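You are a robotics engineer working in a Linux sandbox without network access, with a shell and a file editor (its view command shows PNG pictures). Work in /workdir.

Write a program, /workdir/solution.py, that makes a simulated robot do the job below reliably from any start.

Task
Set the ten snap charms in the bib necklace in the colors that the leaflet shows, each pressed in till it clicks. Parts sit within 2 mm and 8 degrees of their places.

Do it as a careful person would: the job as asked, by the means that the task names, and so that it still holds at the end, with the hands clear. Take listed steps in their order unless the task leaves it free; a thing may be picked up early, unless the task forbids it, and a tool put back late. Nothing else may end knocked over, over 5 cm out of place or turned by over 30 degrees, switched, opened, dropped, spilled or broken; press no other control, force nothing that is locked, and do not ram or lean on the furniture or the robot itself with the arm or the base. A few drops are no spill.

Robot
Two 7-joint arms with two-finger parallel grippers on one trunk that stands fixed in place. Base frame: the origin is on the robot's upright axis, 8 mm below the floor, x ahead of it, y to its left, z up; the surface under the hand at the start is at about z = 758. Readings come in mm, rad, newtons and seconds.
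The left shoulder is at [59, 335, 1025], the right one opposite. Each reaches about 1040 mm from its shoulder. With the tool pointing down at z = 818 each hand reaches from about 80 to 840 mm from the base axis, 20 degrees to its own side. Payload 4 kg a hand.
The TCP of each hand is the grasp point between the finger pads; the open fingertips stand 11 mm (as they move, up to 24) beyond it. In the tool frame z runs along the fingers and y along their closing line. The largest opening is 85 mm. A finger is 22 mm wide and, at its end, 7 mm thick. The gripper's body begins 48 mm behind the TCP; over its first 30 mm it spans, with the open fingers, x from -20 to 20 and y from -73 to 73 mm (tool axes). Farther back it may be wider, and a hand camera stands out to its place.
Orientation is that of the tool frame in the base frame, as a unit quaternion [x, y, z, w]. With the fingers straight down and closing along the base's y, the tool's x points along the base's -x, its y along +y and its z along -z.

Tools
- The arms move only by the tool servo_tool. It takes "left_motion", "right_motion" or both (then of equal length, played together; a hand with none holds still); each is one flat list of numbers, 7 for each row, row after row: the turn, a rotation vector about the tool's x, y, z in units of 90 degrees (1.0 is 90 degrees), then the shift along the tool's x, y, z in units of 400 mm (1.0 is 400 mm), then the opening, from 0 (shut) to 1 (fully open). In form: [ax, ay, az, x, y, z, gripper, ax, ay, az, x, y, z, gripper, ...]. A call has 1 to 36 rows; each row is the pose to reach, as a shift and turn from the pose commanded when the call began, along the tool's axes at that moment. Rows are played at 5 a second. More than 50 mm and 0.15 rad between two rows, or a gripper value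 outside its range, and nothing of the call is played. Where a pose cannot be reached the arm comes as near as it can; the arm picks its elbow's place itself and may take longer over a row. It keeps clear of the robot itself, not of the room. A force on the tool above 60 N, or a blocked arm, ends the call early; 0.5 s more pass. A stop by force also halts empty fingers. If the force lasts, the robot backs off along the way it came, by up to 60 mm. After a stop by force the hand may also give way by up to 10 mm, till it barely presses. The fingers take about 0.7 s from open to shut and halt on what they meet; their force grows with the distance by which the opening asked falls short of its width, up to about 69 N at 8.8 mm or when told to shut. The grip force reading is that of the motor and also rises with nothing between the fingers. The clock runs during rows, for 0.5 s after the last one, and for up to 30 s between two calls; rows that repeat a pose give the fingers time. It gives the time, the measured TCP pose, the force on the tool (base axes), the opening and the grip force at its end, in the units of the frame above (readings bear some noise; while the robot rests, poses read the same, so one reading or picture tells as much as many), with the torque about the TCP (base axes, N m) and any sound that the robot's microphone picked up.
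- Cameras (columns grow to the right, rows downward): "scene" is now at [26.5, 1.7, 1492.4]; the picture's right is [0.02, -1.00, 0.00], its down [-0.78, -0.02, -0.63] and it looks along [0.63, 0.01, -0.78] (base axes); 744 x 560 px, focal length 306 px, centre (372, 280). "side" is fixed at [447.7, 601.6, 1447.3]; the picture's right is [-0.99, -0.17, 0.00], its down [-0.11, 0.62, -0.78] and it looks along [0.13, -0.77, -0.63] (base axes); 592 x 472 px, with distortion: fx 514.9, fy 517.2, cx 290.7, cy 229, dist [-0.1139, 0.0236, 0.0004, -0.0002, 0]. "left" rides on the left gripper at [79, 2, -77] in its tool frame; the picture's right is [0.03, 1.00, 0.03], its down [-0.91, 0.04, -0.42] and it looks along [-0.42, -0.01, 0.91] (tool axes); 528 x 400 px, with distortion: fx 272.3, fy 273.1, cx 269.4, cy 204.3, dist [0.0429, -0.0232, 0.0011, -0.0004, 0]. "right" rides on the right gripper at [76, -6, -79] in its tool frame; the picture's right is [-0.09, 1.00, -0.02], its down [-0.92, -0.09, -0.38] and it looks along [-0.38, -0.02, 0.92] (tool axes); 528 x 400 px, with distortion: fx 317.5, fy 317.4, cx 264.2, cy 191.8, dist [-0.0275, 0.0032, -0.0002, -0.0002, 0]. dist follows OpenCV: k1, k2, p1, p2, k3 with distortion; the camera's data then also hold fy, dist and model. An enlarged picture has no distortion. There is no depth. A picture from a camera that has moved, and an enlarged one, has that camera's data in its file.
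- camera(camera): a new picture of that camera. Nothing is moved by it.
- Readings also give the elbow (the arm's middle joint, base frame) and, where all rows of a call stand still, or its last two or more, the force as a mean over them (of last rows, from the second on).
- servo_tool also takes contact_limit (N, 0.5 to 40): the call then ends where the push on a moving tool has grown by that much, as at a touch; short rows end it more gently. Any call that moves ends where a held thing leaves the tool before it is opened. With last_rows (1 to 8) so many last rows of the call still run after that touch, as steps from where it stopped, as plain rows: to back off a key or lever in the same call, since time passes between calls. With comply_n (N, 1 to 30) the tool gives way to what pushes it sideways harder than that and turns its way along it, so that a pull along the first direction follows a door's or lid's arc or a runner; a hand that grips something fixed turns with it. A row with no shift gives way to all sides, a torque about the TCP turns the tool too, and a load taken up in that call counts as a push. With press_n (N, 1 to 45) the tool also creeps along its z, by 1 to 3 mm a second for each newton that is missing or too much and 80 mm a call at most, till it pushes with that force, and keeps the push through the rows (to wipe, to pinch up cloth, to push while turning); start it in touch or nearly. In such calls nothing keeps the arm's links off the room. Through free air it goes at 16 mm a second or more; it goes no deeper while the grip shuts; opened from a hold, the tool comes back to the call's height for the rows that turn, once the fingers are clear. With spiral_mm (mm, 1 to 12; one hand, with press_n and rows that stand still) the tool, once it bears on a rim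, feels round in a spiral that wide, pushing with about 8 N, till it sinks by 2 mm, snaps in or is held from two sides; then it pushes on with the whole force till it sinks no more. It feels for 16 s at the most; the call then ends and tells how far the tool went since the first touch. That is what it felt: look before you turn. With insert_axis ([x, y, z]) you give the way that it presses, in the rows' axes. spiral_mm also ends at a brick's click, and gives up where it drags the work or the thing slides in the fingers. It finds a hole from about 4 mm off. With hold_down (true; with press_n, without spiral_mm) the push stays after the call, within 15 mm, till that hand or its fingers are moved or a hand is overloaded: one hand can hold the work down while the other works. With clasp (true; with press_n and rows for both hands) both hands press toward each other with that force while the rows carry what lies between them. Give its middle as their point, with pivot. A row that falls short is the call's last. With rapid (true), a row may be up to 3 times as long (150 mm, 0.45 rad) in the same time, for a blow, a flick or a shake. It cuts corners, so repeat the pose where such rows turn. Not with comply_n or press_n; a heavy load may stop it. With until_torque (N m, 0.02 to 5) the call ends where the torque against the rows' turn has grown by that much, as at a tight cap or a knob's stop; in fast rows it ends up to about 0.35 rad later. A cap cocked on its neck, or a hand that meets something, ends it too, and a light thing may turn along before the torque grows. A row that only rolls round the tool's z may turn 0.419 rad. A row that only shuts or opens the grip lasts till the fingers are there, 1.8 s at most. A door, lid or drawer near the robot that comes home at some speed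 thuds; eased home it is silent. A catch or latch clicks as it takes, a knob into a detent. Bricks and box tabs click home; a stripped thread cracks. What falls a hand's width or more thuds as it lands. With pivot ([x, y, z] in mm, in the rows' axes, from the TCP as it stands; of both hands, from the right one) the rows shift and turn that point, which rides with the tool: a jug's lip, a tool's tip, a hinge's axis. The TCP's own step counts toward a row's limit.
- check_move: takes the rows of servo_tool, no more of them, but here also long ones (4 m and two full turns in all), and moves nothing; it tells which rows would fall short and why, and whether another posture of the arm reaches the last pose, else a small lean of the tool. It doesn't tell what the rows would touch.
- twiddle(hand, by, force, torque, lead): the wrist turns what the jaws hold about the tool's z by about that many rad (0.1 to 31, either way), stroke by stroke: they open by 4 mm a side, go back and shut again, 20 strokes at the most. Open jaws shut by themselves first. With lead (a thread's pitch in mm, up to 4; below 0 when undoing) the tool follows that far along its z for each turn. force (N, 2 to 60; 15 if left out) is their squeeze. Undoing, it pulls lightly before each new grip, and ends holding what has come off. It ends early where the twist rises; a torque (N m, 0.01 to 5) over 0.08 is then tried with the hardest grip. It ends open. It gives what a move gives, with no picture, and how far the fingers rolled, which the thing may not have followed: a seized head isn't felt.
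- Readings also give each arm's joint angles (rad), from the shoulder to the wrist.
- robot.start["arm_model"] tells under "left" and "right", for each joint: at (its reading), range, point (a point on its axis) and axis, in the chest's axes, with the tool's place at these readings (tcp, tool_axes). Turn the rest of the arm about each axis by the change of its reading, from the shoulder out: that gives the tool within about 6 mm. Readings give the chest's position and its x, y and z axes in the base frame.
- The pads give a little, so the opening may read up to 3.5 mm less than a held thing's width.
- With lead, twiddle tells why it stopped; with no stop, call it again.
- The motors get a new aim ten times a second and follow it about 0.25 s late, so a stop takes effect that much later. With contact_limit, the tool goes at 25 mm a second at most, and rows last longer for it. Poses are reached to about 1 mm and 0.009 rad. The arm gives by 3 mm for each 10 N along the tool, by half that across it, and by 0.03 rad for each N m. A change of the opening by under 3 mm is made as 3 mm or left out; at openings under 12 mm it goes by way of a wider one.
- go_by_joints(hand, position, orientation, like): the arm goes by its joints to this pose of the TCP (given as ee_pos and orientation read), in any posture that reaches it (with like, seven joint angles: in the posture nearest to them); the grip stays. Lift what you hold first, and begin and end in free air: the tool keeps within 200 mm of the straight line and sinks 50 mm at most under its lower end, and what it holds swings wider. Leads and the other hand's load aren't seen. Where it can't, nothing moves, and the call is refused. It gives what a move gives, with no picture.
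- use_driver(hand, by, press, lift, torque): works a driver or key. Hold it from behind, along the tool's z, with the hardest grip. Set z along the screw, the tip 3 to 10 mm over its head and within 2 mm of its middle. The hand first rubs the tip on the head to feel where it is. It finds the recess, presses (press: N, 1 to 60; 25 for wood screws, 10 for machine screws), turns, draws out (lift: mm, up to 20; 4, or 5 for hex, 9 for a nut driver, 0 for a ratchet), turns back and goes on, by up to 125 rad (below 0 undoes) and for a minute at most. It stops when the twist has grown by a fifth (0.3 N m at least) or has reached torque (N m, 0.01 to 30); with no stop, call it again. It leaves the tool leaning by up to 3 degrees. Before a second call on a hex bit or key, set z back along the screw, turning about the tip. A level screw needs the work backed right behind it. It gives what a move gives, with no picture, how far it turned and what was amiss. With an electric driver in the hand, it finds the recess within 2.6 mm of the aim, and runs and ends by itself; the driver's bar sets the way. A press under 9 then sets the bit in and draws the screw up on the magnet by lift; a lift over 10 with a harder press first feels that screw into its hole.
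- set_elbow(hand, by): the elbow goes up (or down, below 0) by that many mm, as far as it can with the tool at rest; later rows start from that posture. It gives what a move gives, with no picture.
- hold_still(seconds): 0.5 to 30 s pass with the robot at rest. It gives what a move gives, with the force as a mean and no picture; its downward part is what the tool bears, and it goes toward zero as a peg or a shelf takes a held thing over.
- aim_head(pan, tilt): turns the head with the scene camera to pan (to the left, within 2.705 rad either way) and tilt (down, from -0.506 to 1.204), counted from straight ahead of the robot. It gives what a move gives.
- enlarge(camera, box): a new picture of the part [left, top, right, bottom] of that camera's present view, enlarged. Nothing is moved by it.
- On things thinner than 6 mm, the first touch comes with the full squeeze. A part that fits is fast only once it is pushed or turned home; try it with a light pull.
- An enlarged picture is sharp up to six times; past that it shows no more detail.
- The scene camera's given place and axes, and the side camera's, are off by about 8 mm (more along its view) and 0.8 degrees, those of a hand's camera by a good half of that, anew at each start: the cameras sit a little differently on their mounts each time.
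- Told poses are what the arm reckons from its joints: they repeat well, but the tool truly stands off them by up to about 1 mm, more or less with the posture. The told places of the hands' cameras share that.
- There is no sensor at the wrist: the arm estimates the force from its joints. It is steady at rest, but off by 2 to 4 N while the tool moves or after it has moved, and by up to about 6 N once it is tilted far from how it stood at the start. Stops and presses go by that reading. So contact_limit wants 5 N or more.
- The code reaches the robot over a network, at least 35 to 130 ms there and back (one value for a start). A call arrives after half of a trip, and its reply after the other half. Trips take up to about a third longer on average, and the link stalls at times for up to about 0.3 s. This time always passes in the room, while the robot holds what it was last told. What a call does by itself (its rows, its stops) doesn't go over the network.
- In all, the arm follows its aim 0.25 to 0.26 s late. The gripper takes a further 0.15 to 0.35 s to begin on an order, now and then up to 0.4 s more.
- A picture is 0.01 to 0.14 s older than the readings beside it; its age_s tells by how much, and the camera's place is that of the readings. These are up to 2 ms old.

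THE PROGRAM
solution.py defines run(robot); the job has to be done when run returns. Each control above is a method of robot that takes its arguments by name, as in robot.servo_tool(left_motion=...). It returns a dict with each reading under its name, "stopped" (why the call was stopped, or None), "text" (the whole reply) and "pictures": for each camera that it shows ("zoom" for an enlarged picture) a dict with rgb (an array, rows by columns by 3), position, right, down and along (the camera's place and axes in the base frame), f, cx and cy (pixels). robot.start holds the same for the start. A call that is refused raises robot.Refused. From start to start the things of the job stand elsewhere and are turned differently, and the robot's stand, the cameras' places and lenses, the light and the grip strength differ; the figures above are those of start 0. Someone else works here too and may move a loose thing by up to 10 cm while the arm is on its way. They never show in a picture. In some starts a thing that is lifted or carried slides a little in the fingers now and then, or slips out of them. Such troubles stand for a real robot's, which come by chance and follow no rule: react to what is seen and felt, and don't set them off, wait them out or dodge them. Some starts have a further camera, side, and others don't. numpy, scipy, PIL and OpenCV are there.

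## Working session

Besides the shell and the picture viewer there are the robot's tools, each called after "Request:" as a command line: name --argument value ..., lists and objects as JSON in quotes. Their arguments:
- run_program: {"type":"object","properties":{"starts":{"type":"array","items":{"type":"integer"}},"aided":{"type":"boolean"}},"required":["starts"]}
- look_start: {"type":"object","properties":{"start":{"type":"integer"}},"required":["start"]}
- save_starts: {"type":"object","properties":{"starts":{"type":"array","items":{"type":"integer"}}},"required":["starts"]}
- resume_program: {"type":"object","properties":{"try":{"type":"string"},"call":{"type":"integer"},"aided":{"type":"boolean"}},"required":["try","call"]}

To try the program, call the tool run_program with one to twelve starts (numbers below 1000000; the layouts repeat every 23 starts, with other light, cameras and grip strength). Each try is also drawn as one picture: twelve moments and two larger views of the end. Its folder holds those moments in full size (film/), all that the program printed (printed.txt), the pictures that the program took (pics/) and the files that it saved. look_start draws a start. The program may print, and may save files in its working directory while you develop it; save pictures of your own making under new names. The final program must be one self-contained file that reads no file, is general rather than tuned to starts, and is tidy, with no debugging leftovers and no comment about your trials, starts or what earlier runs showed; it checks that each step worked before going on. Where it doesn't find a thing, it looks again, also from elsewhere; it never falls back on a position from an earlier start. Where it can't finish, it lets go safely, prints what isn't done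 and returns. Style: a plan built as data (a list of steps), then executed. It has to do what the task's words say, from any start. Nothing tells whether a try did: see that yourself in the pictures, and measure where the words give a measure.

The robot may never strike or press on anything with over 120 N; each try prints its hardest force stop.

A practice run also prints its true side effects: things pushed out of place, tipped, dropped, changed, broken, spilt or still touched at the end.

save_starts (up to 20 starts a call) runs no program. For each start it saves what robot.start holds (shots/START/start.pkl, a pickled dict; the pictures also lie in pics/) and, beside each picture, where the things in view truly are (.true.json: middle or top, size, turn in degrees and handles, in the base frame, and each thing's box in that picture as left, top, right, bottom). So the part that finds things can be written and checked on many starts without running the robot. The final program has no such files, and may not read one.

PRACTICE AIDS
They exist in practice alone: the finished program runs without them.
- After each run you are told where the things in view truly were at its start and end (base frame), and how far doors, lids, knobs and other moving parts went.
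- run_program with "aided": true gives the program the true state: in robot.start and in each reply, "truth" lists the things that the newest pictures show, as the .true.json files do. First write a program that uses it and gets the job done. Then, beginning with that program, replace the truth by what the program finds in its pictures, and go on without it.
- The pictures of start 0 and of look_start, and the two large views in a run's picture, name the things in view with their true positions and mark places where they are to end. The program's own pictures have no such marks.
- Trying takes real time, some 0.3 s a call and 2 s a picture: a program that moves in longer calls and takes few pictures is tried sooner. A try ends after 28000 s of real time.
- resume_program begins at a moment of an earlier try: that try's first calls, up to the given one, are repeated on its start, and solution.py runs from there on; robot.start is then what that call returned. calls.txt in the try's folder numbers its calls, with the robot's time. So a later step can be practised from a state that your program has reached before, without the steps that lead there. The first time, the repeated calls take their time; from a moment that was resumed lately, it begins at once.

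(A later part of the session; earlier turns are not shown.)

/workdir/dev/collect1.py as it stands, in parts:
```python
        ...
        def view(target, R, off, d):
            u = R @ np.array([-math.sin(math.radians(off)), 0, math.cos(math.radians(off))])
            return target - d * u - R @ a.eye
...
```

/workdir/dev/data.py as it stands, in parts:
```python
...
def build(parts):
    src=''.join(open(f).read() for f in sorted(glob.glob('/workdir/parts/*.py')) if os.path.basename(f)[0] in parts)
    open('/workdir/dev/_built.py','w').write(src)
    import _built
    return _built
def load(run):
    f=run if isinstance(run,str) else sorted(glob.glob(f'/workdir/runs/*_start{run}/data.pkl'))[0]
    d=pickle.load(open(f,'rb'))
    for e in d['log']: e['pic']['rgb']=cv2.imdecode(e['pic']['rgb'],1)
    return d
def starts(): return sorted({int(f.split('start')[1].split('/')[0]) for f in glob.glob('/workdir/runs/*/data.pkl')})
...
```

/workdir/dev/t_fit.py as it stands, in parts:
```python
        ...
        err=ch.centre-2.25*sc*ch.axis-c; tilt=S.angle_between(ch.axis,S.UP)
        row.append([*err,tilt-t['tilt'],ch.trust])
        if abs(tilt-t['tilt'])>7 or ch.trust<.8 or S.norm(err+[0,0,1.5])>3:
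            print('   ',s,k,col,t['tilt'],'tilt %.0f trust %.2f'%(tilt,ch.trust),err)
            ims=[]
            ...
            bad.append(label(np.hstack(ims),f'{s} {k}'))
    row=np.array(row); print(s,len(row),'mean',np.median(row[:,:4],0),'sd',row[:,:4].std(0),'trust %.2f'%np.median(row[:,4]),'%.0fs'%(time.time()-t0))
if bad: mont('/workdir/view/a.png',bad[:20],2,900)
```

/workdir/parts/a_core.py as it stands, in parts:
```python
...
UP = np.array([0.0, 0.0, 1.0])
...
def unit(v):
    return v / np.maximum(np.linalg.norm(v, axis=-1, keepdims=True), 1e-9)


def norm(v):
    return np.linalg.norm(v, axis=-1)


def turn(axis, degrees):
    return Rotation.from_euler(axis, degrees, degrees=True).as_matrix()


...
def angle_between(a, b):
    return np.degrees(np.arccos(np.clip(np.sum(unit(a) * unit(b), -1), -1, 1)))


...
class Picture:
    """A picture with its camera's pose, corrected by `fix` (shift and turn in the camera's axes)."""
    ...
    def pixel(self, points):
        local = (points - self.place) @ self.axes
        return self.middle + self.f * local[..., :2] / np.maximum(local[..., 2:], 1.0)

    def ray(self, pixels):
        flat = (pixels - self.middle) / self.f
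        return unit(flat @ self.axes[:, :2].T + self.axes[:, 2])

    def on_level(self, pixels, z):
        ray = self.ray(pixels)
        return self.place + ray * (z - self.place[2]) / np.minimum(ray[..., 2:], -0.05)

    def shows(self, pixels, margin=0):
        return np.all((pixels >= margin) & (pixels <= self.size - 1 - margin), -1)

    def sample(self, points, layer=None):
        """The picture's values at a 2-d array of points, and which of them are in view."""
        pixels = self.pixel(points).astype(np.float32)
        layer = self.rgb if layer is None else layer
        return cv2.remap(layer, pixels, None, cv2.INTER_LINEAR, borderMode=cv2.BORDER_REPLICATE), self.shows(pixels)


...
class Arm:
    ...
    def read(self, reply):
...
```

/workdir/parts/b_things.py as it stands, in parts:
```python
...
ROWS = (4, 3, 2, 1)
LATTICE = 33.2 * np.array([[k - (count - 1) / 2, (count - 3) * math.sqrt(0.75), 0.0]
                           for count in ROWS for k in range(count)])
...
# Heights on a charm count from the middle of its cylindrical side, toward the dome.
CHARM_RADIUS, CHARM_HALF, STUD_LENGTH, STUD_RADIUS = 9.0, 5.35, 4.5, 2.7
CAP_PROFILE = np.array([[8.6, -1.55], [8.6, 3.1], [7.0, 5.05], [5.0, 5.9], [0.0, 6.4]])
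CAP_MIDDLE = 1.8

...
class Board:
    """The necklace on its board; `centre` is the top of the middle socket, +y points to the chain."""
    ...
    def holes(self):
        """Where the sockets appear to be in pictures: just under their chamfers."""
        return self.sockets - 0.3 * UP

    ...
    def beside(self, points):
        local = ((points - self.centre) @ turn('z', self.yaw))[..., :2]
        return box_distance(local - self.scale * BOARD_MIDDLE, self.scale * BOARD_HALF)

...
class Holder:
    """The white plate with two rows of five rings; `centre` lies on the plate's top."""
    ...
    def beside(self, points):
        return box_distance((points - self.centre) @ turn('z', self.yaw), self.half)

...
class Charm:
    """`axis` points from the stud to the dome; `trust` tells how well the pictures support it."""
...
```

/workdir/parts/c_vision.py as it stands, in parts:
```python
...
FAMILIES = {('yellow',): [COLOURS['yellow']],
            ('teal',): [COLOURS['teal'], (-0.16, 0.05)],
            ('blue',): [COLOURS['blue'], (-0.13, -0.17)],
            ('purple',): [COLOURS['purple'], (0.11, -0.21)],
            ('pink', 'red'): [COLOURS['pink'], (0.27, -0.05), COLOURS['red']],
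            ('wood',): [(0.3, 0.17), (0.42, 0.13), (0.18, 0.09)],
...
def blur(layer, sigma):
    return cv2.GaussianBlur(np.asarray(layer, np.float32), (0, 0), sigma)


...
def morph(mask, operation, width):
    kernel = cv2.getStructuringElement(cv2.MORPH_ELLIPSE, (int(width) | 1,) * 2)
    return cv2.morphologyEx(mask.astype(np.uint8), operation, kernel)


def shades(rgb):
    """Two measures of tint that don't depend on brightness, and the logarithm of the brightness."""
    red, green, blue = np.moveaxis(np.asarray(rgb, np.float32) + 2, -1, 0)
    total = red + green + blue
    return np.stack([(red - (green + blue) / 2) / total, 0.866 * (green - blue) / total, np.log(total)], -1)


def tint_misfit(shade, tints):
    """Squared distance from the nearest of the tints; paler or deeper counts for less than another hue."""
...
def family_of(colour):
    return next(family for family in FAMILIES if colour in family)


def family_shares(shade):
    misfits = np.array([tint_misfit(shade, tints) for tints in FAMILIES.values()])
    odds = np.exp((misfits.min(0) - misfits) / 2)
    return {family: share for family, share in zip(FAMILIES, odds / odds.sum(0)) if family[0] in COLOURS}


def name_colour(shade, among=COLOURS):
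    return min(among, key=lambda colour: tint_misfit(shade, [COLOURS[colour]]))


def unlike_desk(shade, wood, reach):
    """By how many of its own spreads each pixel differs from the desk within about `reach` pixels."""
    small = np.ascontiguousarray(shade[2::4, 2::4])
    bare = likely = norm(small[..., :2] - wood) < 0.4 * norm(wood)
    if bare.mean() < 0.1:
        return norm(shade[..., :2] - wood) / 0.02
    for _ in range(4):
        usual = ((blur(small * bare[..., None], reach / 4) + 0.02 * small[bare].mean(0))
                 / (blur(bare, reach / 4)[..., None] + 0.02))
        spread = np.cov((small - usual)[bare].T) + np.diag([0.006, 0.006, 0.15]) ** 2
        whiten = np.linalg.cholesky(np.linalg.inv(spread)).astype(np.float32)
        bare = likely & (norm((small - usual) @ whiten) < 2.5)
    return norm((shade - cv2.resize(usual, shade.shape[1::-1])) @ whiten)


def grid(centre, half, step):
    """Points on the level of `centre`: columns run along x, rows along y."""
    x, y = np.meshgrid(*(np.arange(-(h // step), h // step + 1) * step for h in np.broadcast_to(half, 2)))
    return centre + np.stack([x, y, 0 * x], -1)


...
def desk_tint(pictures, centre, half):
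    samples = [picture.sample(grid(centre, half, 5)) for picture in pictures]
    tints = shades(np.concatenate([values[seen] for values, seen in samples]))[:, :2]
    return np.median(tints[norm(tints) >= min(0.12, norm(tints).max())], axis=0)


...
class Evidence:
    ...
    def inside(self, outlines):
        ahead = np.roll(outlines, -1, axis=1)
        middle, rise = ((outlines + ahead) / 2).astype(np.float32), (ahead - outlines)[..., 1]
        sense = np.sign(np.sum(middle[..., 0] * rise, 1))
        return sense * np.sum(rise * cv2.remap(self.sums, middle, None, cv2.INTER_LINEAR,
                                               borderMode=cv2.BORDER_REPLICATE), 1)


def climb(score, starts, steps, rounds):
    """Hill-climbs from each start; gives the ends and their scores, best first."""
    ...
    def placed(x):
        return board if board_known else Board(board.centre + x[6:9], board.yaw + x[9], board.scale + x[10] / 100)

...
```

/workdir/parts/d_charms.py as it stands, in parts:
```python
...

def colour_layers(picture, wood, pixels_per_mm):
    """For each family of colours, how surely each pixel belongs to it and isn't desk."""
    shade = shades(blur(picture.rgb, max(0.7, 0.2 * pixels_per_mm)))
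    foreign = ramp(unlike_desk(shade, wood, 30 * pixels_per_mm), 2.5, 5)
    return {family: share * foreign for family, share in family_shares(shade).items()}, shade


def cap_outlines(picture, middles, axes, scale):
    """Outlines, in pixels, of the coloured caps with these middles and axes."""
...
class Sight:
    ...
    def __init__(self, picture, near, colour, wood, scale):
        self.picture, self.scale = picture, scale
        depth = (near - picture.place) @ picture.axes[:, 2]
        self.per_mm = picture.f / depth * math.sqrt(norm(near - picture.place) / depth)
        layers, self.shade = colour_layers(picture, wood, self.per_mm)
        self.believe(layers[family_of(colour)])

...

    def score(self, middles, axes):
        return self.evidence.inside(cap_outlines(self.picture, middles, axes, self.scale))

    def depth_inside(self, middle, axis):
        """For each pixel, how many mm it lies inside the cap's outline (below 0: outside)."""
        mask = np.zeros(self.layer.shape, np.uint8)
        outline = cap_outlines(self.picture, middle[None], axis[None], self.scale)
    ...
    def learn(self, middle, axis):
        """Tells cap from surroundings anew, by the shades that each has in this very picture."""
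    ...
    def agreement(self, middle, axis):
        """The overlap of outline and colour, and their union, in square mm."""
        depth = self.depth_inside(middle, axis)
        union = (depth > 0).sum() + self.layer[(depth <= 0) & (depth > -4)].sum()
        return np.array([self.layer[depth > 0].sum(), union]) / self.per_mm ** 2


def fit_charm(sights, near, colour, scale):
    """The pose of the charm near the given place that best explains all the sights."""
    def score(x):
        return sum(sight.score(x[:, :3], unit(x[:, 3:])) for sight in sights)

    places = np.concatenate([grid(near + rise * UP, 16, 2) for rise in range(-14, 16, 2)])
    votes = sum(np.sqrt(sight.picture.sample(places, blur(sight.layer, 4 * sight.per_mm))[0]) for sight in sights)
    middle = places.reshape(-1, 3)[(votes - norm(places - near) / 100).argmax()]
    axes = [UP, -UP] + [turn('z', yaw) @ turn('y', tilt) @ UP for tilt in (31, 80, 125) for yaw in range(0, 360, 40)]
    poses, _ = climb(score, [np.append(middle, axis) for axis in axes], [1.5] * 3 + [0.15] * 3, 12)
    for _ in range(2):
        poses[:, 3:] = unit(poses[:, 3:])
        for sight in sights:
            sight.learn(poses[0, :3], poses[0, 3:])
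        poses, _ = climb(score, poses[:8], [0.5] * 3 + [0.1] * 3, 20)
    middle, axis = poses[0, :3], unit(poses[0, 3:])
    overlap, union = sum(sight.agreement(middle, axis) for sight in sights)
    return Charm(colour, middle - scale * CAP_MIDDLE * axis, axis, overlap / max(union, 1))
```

View /workdir/view/a.png

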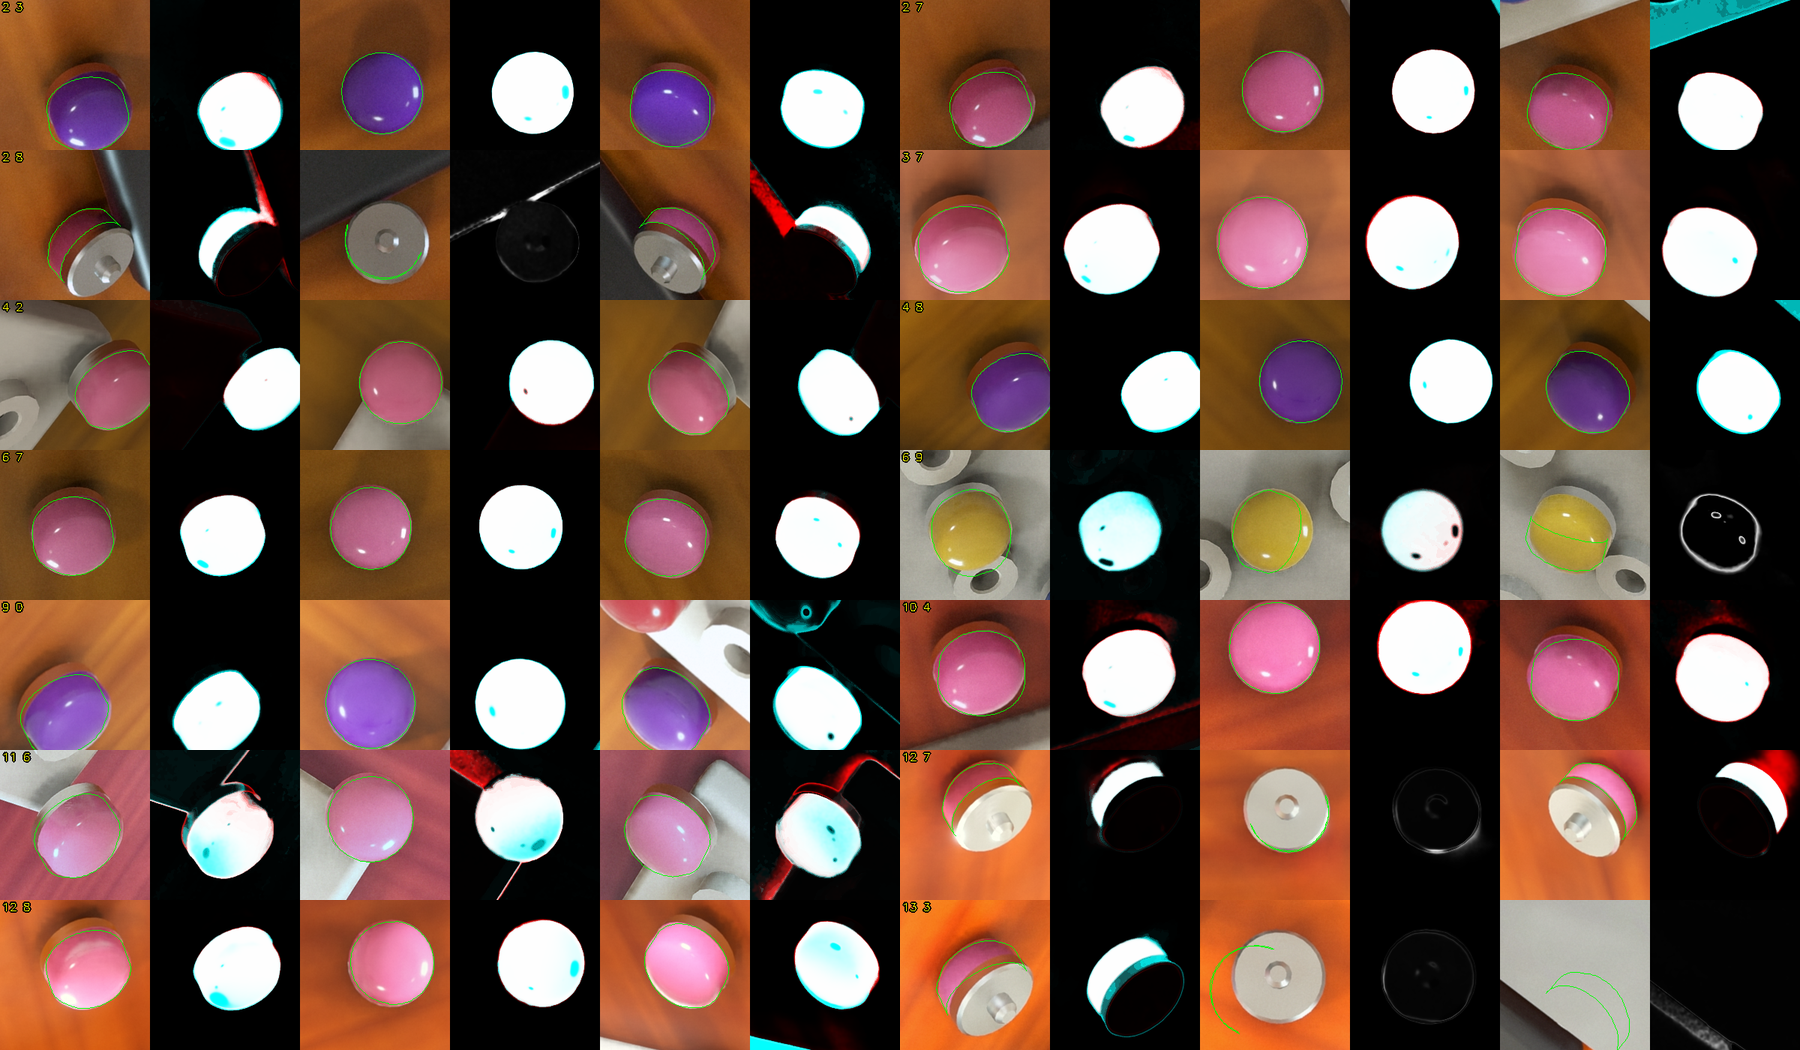

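```bash
cd /workdir && python3 - <<'EOF'
def sub(f,*pairs):
    s=open(f).read()
    for a,b in pairs:
        assert a in s,a
        s=s.replace(a,b)
    open(f,'w').write(s)
open('/workdir/dev/ed.py','w').write('''def sub(f,*pairs):
    f=f if f.startswith('/') else '/workdir/'+f
    s=open(f).read()
    for a,b in pairs:
        assert a in s,('NOT FOUND',a)
        s=s.replace(a,b)
    open(f,'w').write(s)
def between(f,a,b,new):
    f=f if f.startswith('/') else '/workdir/'+f
    s=open(f).read(); i=s.index(a); j=s.index(b,i+1) if b else len(s)
    open(f,'w').write(s[:i]+new+s[j:])
''')
sub('/workdir/parts/b_things.py',("9.0, 5.35, 4.5, 2.7","9.0, 5.75, 3.7, 2.7"),("[[8.6, -1.55], [8.6, 3.1], [7.0, 5.05], [5.0, 5.9], [0.0, 6.4]]","[[8.6, -2.25], [8.6, 2.4], [7.0, 4.35], [5.0, 5.2], [0.0, 5.7]]"),("CAP_MIDDLE = 1.8","CAP_MIDDLE = 1.1"),("0.3 * UP","1.4 * UP"))
sub('/workdir/parts/c_vision.py',("def unlike_desk(shade, wood, reach):","def unlike_desk(shade, wood, reach, keep_out=None):"),
("""    bare = likely = norm(small[..., :2] - wood) < 0.4 * norm(wood)
""","""    likely = norm(small[..., :2] - wood) < 0.4 * norm(wood)
    bare = likely = likely if keep_out is None else likely & ~keep_out[2::4, 2::4]
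"""))
sub('/workdir/parts/d_charms.py',("def colour_layers(picture, wood, pixels_per_mm):","def colour_layers(picture, wood, pixels_per_mm, keep_out=None):"),("30 * pixels_per_mm)","30 * pixels_per_mm, keep_out)"),
("""        depth = (near - picture.place) @ picture.axes[:, 2]
        self.per_mm = picture.f / depth * math.sqrt(norm(near - picture.place) / depth)
        layers, self.shade = colour_layers(picture, wood, self.per_mm)
""","""        self.per_mm = picture.per_mm(near)
        pixels = np.moveaxis(np.indices(picture.raw.shape[:2])[::-1], 0, -1)
        layers, self.shade = colour_layers(picture, wood, self.per_mm,
                                           keep_out=norm(pixels - picture.pixel(near)) < 16 * self.per_mm)
"""),
("""    def score(self, middles, axes):
        return self.evidence.inside(cap_outlines(self.picture, middles, axes, self.scale))
""","""    def score(self, middles, axes):
        return self.evidence.inside(cap_outlines(self.picture, middles, axes, self.scale))

    def shifted(self, middles, shifts):
        return middles + shifts @ self.picture.axes[:, :2].T
"""))
sub('/workdir/parts/a_core.py',("    def ray(self, pixels):","""    def per_mm(self, point):
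        depth = (point - self.place) @ self.axes[:, 2]
        return float(self.f / depth * math.sqrt(norm(point - self.place) / depth))

    def ray(self, pixels):"""))
s=open('/workdir/parts/d_charms.py').read()
s=s[:s.index("def fit_charm")]+'''def fit_charm(sights, near, colour, scale):
    """The charm near the given place that best explains all the sights, each of which may be off by a little."""
    def own_middles(x):
        return [sight.shifted(x[..., :3], x[..., 6 + 2 * k:8 + 2 * k]) for k, sight in enumerate(sights)]

    def score(x):
        x = np.pad(x, ((0, 0), (0, 6 + 2 * len(sights) - x.shape[1])))
        return (sum(sight.score(middles, unit(x[:, 3:6])) for sight, middles in zip(sights, own_middles(x)))
                - 6 * np.sum(x[:, 6:] ** 2, 1))

    places = np.concatenate([grid(near + rise * UP, 16, 2) for rise in range(-14, 16, 2)])
    votes = sum(np.sqrt(sight.picture.sample(places, blur(sight.layer, 4 * sight.per_mm))[0]) for sight in sights)
    middle = places.reshape(-1, 3)[(votes - norm(places - near) / 100).argmax()]
    axes = [UP, -UP] + [turn('z', yaw) @ turn('y', tilt) @ UP for tilt in (31, 80, 125) for yaw in range(0, 360, 40)]
    poses, _ = climb(score, [np.append(middle, axis) for axis in axes], [1.5] * 3 + [0.15] * 3, 12)
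    poses = np.pad(np.vstack([poses[:5], np.append(poses[0, :3], UP)]), ((0, 0), (0, 2 * len(sights))))
    for learning in (True, False):
        poses[:, 3:6] = unit(poses[:, 3:6])
        poses, _ = climb(score, poses, [0.5] * 3 + [0.1] * 3 + [0.5] * 2 * len(sights), 22)
        middles, axis = own_middles(poses[0]), unit(poses[0, 3:6])
        for sight, middle in zip(sights, middles if learning else []):
            sight.learn(middle, axis)
    overlap, union = sum(sight.agreement(middle, axis) for sight, middle in zip(sights, middles))
    for steady in (UP, -UP):
        axis = steady if angle_between(axis, steady) < 14 else axis
    centre = np.mean(middles, axis=0) - scale * CAP_MIDDLE * axis
    if axis[2] > -0.3:
        lit = grid(centre + scale * (CAP_MIDDLE * axis + 6 * UP), 2, 0.5)
        shade = np.median([sight.picture.sample(lit, sight.shade)[0] for sight in sights], axis=(0, 1, 2))
        colour = name_colour(shade, family_of(colour))
    return Charm(colour, centre, axis, overlap / max(union, 1))


def patches(mask, smallest):
    """The pixels (column, row) of each connected patch."""
    count, labels, stats, _ = cv2.connectedComponentsWithStats(mask.astype(np.uint8))
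    for k in range(1, count):
        left, top, width, height, area = stats[k]
        if area >= smallest:
            yield np.argwhere(labels[top:top + height, left:left + width] == k)[:, ::-1] + [left, top]


def spot_charms(picture, wood, board, holder):
    """Whatever may be a charm in a picture of the desk, roughly placed. Touching ones are taken apart."""
    scale = board.scale
    rise = scale * (STUD_LENGTH + CHARM_HALF)
    rough = picture.per_mm(picture.on_level(picture.size / 2, board.desk))
    layers, shade = colour_layers(picture, wood, rough)
    metal = blur(norm(shade[..., :2]) < 0.1, 3 * rough)
    supports = [(board, board.centre[2] - 4 * scale)] + ([(holder, holder.centre[2] + 1)] if holder else [])

    def place(pixel):
        for thing, level in supports:
            if thing.beside(picture.on_level(pixel, level + rise)) < 1:
                return picture.on_level(pixel, level + rise)
        return picture.on_level(pixel, board.desk + rise)

    found = []
    for family, layer in layers.items():
        for patch in patches(morph(layer > 0.5, cv2.MORPH_OPEN, max(3, 2 * rough)), 15 * rough ** 2):
            per_mm = scale * picture.per_mm(place(patch.mean(0)))
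            count = max(1, round(len(patch) / per_mm ** 2 / 225))
            if count > 3 or not picture.shows(patch, 2).all():
                continue
            lengthwise = patch @ np.linalg.eigh(np.cov(patch.T))[1][:, 1]
            for pixels in np.array_split(patch[np.argsort(lengthwise)], count):
                middle, area = pixels.mean(0), len(pixels) / per_mm ** 2
                width, length = 4 * np.sqrt(np.linalg.eigvalsh(np.cov(pixels.T))) / per_mm
                tint = np.median(shade[pixels[:, 1], pixels[:, 0]], axis=0)
                rim = picture.on_level(middle, board.desk + 5 * scale)
                under = rim + scale * (7 * unit((rim - picture.place) * [1, 1, 0]) + 6.5 * UP)
                flipped = area < 120 and picture.sample(under[None, None], metal)[0].item() > 0.5
                doubt = ((length - 18.5) / 4) ** 2 + ((1 - area / (math.pi / 4 * width * length)) / 0.3) ** 2
                doubt += (1 if flipped else (max(200 - area, 0) / 70) ** 2) + tint_misfit(tint, FAMILIES[family]) / 4
                centre = under - scale * CHARM_HALF * UP if flipped else place(middle)
                found.append(Charm(name_colour(tint * (0.6 if flipped else 1), family), centre,
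                                   -UP if flipped else UP, math.exp(-doubt / 2) / count ** 0.5))
    return sorted(found, key=lambda charm: -charm.trust)


# ---------------------------------------------------------------- the leaflet

def dots_on_dark(picture, across):
    """Which pixels have a charm's colour inside a dark grey panel; `across` is a dot's largest size."""
    rgb = blur(picture.rgb, across / 25)
    shade = shades(rgb)
    dark = (norm(shade[..., :2]) < 0.1) & (rgb.mean(-1) < 0.5 * np.percentile(rgb.mean(-1), 98))
    panel = morph(morph(dark, cv2.MORPH_CLOSE, 2 * across), cv2.MORPH_ERODE, across / 2)
    return [share * panel for share in family_shares(shade).values()], shade


def panel_places(picture):
    """Pixels where dots of all the colours stand together on a dark ground, the likeliest first."""
    across = picture.f / 50
    together = np.min([blur(layer, 1.2 * across) for layer in dots_on_dark(picture, across)[0]], axis=0)
    peaks = (together > 0.002) & (together == cv2.dilate(together, np.ones((int(4 * across),) * 2, np.uint8)))
    return sorted(np.argwhere(peaks)[:, ::-1], key=lambda pixel: -together[pixel[1], pixel[0]])


def read_panel(picture):
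    """The colours, in the order of LATTICE, of a printed triangle of ten dots; None if none is in view."""
    across = picture.f / 50
    layers, shade = dots_on_dark(picture, across)
    dots = [patch for layer in layers
            for patch in patches(morph(layer > 0.5, cv2.MORPH_OPEN, across / 5), (across / 4) ** 2)
            if len(patch) < across ** 2]
    if len(dots) < len(LATTICE):
        return None
    middles = np.array([dot.mean(0) for dot in dots])
    weights = (LATTICE + UP) @ np.linalg.inv((LATTICE + UP)[[0, ROWS[0] - 1, -1]])
    for centre in sorted(middles, key=lambda middle: norm(middle - picture.size / 2)):
        group = np.argsort(norm(middles - centre))[:len(LATTICE)]
        corners = max(itertools.combinations(middles[group], 3), key=lambda three: cv2.contourArea(np.float32(three)))
        *top, apex = sorted(corners, key=lambda corner: corner[1])
        top.sort(key=lambda corner: corner[0])
        gaps = norm((weights @ [*top, apex])[:, None] - middles[group])
        nodes, chosen = linear_sum_assignment(gaps)
        if gaps[nodes, chosen].max() < 0.08 * norm(top[1] - top[0]):
            return [name_colour(np.median(shade[dots[k][:, 1], dots[k][:, 0]], axis=0)) for k in group[chosen]]
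    return None
'''
open('/workdir/parts/d_charms.py','w').write(s)
sub('/workdir/dev/t_fit.py',("2.25*sc","1.85*sc"),("err+[0,0,1.5])>3","err)>2.7"),("s,k,col,t","s,k,ch.colour,t"),("row.append([*err,tilt-t['tilt'],ch.trust])","row.append([*err,tilt-t['tilt'],ch.trust]); cols.append(ch.colour[:2])"),("row=[]","row=[]; cols=[]"),("'%.0fs'%(time.time()-t0)","'%.0fs'%(time.time()-t0),''.join(sorted(cols))=='blblpipipupureteteye'"))
EOF
python3 dev/t_board.py >/dev/null; python3 dev/t_fit.py | head -40
cat > dev/t_spot.py <<'EOF'
import sys,time; sys.path.insert(0,'/workdir/dev')
from data import *
S=build('abcd')
np.set_printoptions(precision=1,suppress=True,linewidth=200)
cal=pickle.load(open('dev/cal.pkl','rb'))
for s in starts():
    o=cal[s]; d=load(s); E=lambda tag:[S.Picture(e['pic'],o['hfix'],o['hg']) for e in d['log'] if e['tag']==tag]
    b=S.Board(**o['board']); h=S.Holder(**o['holder']); t0=time.time()
    wide=E('wide')[0]; wood=S.desk_tint([wide],np.array([600,0,b.desk]),(170,400))
    r=S.read_panel(E('leaflet')[0])
    print(s,[p.tolist() for p in S.panel_places(wide)],r and ' '.join(c[:2] for c in r),end=' ')
    T=[e['t'] for e in d['log'] if e['tag']=='charm' and e['roll']==0]
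    F=S.spot_charms(E('holder')[0],wood,b,h); used=set(); er=[]
    msg=''
    for t in T:
        c=np.array(t['centre'])+[0,0,1.85*np.cos(np.radians(t['tilt']))]
        k=min(range(len(F)),key=lambda k:S.norm(F[k].centre-c)); used.add(k); e=F[k].centre-c; er.append(e)
        if S.norm(e)>4 or F[k].trust<.6: msg+=f"\n      {F[k].colour} tilt {t['tilt']} {e} {F[k].trust:.2f} {F[k].axis[2]}"
    print(''.join(sorted(F[k].colour[:2] for k in used))=='blblpipipupureteteye',np.median(er,0),'false',[(F[k].colour[:2],*F[k].centre[:2].astype(int).tolist(),round(F[k].trust,2)) for k in range(len(F)) if k not in used and F[k].trust>.03 and F[k].centre[0]<820],'%.1fs'%(time.time()-t0),msg)
EOF
python3 dev/t_spot.py
```

```text
1 10 mean [ 0.2 -0.5 -0.6  0. ] sd [0.3 0.3 0.5 0. ] trust 0.95 6s True
2 10 mean [ 1.4 -0.8 -0.4  0. ] sd [0.3 0.4 0.4 0.6] trust 0.96 6s True
3 10 mean [ 0.  -0.2 -0.   0. ] sd [0.3 0.2 0.4 0.3] trust 0.96 6s True
4 10 mean [0.8 0.8 2.  0. ] sd [0.2 0.3 0.3 0.7] trust 0.97 6s True
5 10 mean [-0.9  0.6 -0.6  0. ] sd [0.3 0.3 0.3 0. ] trust 0.96 6s True
6 10 mean [ 0.1  0.4 -0.9  0. ] sd [0.3 0.2 0.4 0. ] trust 0.96 6s True
8 10 mean [-0.3  0.5  0.5  0. ] sd [0.3 0.4 0.3 1. ] trust 0.97 6s True
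9 10 mean [-0.1 -0.5 -0.1  0. ] sd [0.4 0.2 0.3 0.9] trust 0.95 6s True
10 10 mean [-0.3 -0.2  0.5  0. ] sd [0.3 0.3 0.4 0.1] trust 0.96 6s True
    11 5 red 31 tilt 23 trust 0.85 [ 0.5  0.3 -1. ]
11 10 mean [ 0.5  0.4 -0.6  0. ] sd [0.2 0.3 0.4 2.4] trust 0.95 6s True
12 10 mean [-1.  -0.7 -0.4  0. ] sd [0.4 0.3 0.5 0. ] trust 0.96 6s True
    13 3 pink 180 tilt 180 trust 0.43 [-2.3  2.9  4. ]
13 10 mean [ 0.3 -0.6  0.4  0. ] sd [0.8 1.1 1.1 0.3] trust 0.96 6s True
0 [[477, 209], [566, 229], [66, 73], [225, 128]] te pu pu te bl re bl pi pi ye True [ 1.5 -0.5  0.5] false [] 0.3s 
      teal tilt 0 [-11.6  -1.4  13.8] 0.86 1.0
1 [[473, 204], [560, 209], [175, 171], [454, 339]] bl pi pi bl te ye te pu pu re True [ 1.  -1.2 -0.4] false [('pi', 813, -180, 0.15), ('te', 798, -164, 0.14), ('ye', 793, -183, 0.1), ('pu', 777, -167, 0.1), ('re', 758, -171, 0.09)] 0.3s 
2 [[416, 189], [491, 184], [129, 201], [378, 107], [428, 5], [471, 0], [454, 298], [425, 265], [215, 142]] pu bl bl pu te re te pi pi ye True [-1.1 -2.2  1.4] false [('ye', 807, 288, 0.06)] 0.3s 
      blue tilt 31 [-2.5 -2.5  1.9] 0.91 1.0
      pink tilt 180 [-0.5 -2.3  1.4] 0.48 -1.0
      yellow tilt 31 [-2.5 -2.7  1.9] 0.93 1.0
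3 [[390, 192], [478, 224], [35, 10], [385, 107], [465, 117], [309, 299]] te pu pu te bl re bl pi pi ye True [ 0.4 -1.   0. ] false [] 0.3s 
4 [[508, 154], [586, 149], [478, 82], [210, 165], [547, 75], [686, 532], [523, 262]] bl pi pi bl te ye te pu pu re True [0.1 0.2 1.8] false [('re', 811, -274, 0.05)] 0.3s 
      blue tilt 0 [ 3.3  0.7 -2.2] 0.92 1.0
      red tilt 31 [-0.5 -0.2  3. ] 0.54 1.0
5 [[518, 198], [600, 210], [254, 156], [105, 127], [520, 247]] pu te te pu pi re pi bl bl ye True [-2.4  0.6  0.8] false [] 0.3s 
6 [[437, 200], [523, 201], [153, 172], [413, 117], [411, 311]] te pu pu te bl re bl pi pi ye True [-1.6 -0.6  0.8] false [('ye', 810, 294, 0.44)] 0.3s 
7 [[449, 68], [484, 157], [563, 155], [206, 163], [588, 120], [0, 116], [25, 153], [550, 114], [461, 278], [394, 290], [504, 283], [479, 233]] pu bl bl pu te re te pi pi ye True [0.2 0.1 0.4] false [] 0.3s 
      pink tilt 0 [-13.7  -0.4  13.7] 0.93 1.0
8 [[394, 183], [478, 190], [519, 153], [392, 34], [382, 269], [324, 298], [367, 75], [115, 152]] bl te te bl pi re pi pu pu ye True [-1.3  0.1  1.4] false [('ye', 778, 373, 0.34), ('ye', 792, 272, 0.25), ('ye', 773, 514, 0.16)] 0.3s 
9 [[466, 178], [548, 180], [183, 170]] pu bl bl pu te re te pi pi ye True [-0.7 -0.3  0.3] false [] 0.3s 
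      teal tilt 90 [ 1.4 -3.4  0.6] 0.39 1.0
      pink tilt 90 [6.9 5.1 0.6] 0.09 1.0
10 [[438, 193], [519, 197], [165, 172], [421, 293], [253, 140]] pu te te pu pi re pi bl bl ye True [0.7 0.3 0.5] false [] 0.3s 
      pink tilt 0 [0.3 0.2 0.8] 0.41 1.0
11 [[571, 136], [650, 135], [99, 92], [293, 114]] pu te te pu pi re pi bl bl ye True [-0.3  0.1 -0.1] false [('bl', 798, -389, 0.16), ('pi', 819, -389, 0.13), ('pi', 681, -117, 0.13), ('pi', 522, -176, 0.12), ('re', 661, 37, 0.06)] 0.3s 
12 [[482, 197], [561, 209], [77, 104]] pu bl bl pu te re te pi pi ye True [-0.1 -1.1 -0.3] false [] 0.3s 
      pink tilt 180 [ 0.8 -1.5 -0.3] 0.45 -1.0
13 [[555, 91], [625, 77], [268, 142], [35, 147]] pi bl bl pi te ye te pu pu re True [ 0.3  0.5 -0.9] false [] 0.3s 
      pink tilt 180 [ 2.6  0.8 -1. ] 0.45 -1.0
```

```bash
cd /workdir && grep -h 'err' runs/016_*/printed.txt | awk '{for(i=1;i<=NF;i++) if($i=="err" && $(i+1)>3.5) print}' | cut -c1-130 | head; for r in 010 011 012 013; do echo == $r; grep -v '^$' runs/${r}_start2/printed.txt | grep 'move' | sed 's/ang err \[[^]]*\]//; s/left move//; s/ q .*//; s/stopped//; s/  */ /g' | cut -c1-130 | head -13; done; grep -h press runs/01[0-3]_start2/calls.txt | cut -c1-200 | head -5
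```

```text
[442. 227. 832.] [False] err 26.4 [ 0.1  0.4 -0.2  2.3 -0.2 -0.5  0.2] [ 0.2  0.5 -0.1  2.5 -0.  -0.5  0.1] None
== 010
 [ 657.2 -158.4 802.9] -> [ 656.3 -157.9 800.3] F [0.9 1.1 0. ] w 16.8 69.1 None t 53.3
 [ 657.2 -158.4 800.9] -> [ 656.6 -157.9 798.6] F [1.5 1.5 1.4] w 16.8 68.9 None t 54.5
 [ 657.2 -158.4 798.9] -> [ 657. -157.8 796.6] F [2.9 1.3 1.6] w 16.8 68.7 None t 55.7
 [ 657.2 -158.4 797.9] -> [ 656.9 -157.8 796.6] F [4.3 1. 3. ] w 16.8 68.9 None t 57.0
 [ 657.2 -158.4 796.9] -> [ 656.9 -157.8 796.6] F [3.9 1.4 4.2] w 16.8 68.2 None t 58.2
 [ 657.2 -158.4 795.9] -> [ 656.9 -157.8 796.5] F [3.4 1.9 5.4] w 16.8 69.1 None t 59.4
 [ 657.2 -158.4 794.9] -> [ 656.9 -157.8 796.5] F [2.9 2.2 6.5] w 16.8 69.2 None t 60.6
 [ 657.2 -158.4 792.9] -> [ 656.9 -157.8 796.5] F [1.8 3.1 8.9] w 16.8 68.7 None t 61.9
 [ 657.2 -158.4 790.9] -> [ 656.9 -157.7 796.5] F [ 0.8 4. 11.1] w 16.8 69.0 None t 63.1
 [ 657.2 -158.4 786.9] -> [ 657.2 -158. 796.5] F [-1.1 5.6 15.6] w 16.8 68.0 None t 64.3
 [ 657.2 -158.4 782.9] -> [ 657.3 -158. 796.5] F [-3.2 7.4 20.1] w 16.8 68.9 None t 65.6
 [ 657.2 -158.4 778.9] -> [ 657.3 -157.9 796.5] F [-5.2 9.2 24.8] w 16.8 68.4 None t 66.9
 [ 657.2 -158.4 774.9] -> [ 657.3 -157.9 796.5] F [-7.3 11. 29.4] w 16.8 68.9 None t 68.1
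== 011
Refused: it found no way there; nothing moved
== 012
right move [ 613.5 -238.6 793.6] -> [ 613.3 -239. 794.1] F [ 0.8 -2. 2.3] w 85.3 0.1 None t 70.2
 [ 657.2 -158.4 802.9] -> [ 656.1 -158. 800.4] F [1. 1. 2.7] w 16.8 68.8 None t 71.6
 [ 657.2 -158.4 796.9] -> [ 657.1 -158.1 796.5] F [0. 1.7 4.1] w 16.8 68.1 None t 72.9
 [ 657.1 -158.1 796.5] -> [ 655.9 -158. 794.3] F [0.3 2. 1.2] w 25.2 0.1 None t 74.2
 [ 655.9 -158. 834.3] -> [ 654.9 -158.2 832.4] F [ 1. 1.4 -0.1] w 25.2 0.0 None t 75.6
 [ 659.8 -162.2 823.6] -> [ 659.7 -162. 823.3] F [2. 1.5 1.5] w 0.0 50.1 None t 77.4
 [ 659.8 -162.2 806.6] -> [ 659.8 -161.7 805.9] F [-0.2 0.5 1.3] w 0.0 49.6 None t 78.6
 [ 659.8 -162.2 803.6] -> [ 660. -161.8 803.8] F [0.9 0.2 2.3] w 0.0 59.2 None t 80.0
 [ 659.8 -162.2 800.6] -> [ 660.3 -161.9 803.7] F [0.4 0.5 5. ] w 0.0 59.2 None t 81.3
 [ 659.8 -162.2 797.6] -> [ 660.4 -161.9 803.6] F [-1.8 2.3 8.8] w 0.0 58.4 None t 82.5
 [ 659.8 -162.2 793.6] -> [ 660.3 -161.9 803.5] F [-3.9 4. 13.2] w 0.0 58.9 None t 83.7
 [ 659.8 -162.2 788.6] -> [ 660.3 -161.9 803.5] F [-6.4 6.2 18.9] w 0.0 58.5 None t 84.9
 [ 659.8 -162.2 783.6] -> [ 660.3 -161.9 803.4] F [-9. 8.4 24.5] w 0.0 59.1 None t 86.2
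== 013
 [649.3 -94.1 811.9] -> [647.9 -93.6 810. ] F [2. 2.2 1.4] w 16.8 69.1 None t 53.7
 [649.3 -94.1 802.9] -> [648.2 -93.6 800.8] F [0.8 2.5 2.2] w 16.8 69.1 None t 54.9
 [649.3 -94.1 800.9] -> [648.5 -93.6 799.1] F [0.8 2.4 1. ] w 16.8 68.7 None t 56.1
 [649.3 -94.1 798.9] -> [648.8 -93.9 797.8] F [0.8 3.2 3. ] w 16.8 68.8 None t 57.4
 [649.3 -94.1 796.9] -> [649.1 -94.2 797.6] F [0.2 3.5 5.8] w 16.8 68.2 None t 58.6
 [649.3 -94.1 794.9] -> [648.9 -94. 797.6] F [0.5 3. 6.9] w 16.8 68.7 None t 59.8
 [649.3 -94.1 792.9] -> [649.1 -94.2 797.5] F [0.1 3.3 9.1] w 16.8 68.9 None t 61.0
 [649.3 -94.1 790.9] -> [649.1 -94.1 797.4] F [-1.1 4.2 11.5] w 16.8 68.2 None t 62.3
 [649.3 -94.1 786.9] -> [649.2 -93.7 796.5] F [-3.4 5.3 15.6] w 16.8 68.8 None t 63.5
 [649.3 -94.1 782.9] -> [649.2 -93.7 796.5] F [-5.7 7.7 20.5] w 16.8 69.3 None t 64.7
 [649.3 -94.1 778.9] -> [649.1 -93.7 796.5] F [-7.8 9.4 25.6] w 16.8 68.4 None t 65.9
 [649.3 -94.1 774.9] -> [649.1 -93.7 796.5] F [-9.9 11.1 30.6] w 16.8 69.0 None t 67.2
 [649.3 -94.1 770.9] -> [649.1 -93.7 796.4] F [-11.3 12. 35. ] w 16.8 68.3 None t 68.4
```

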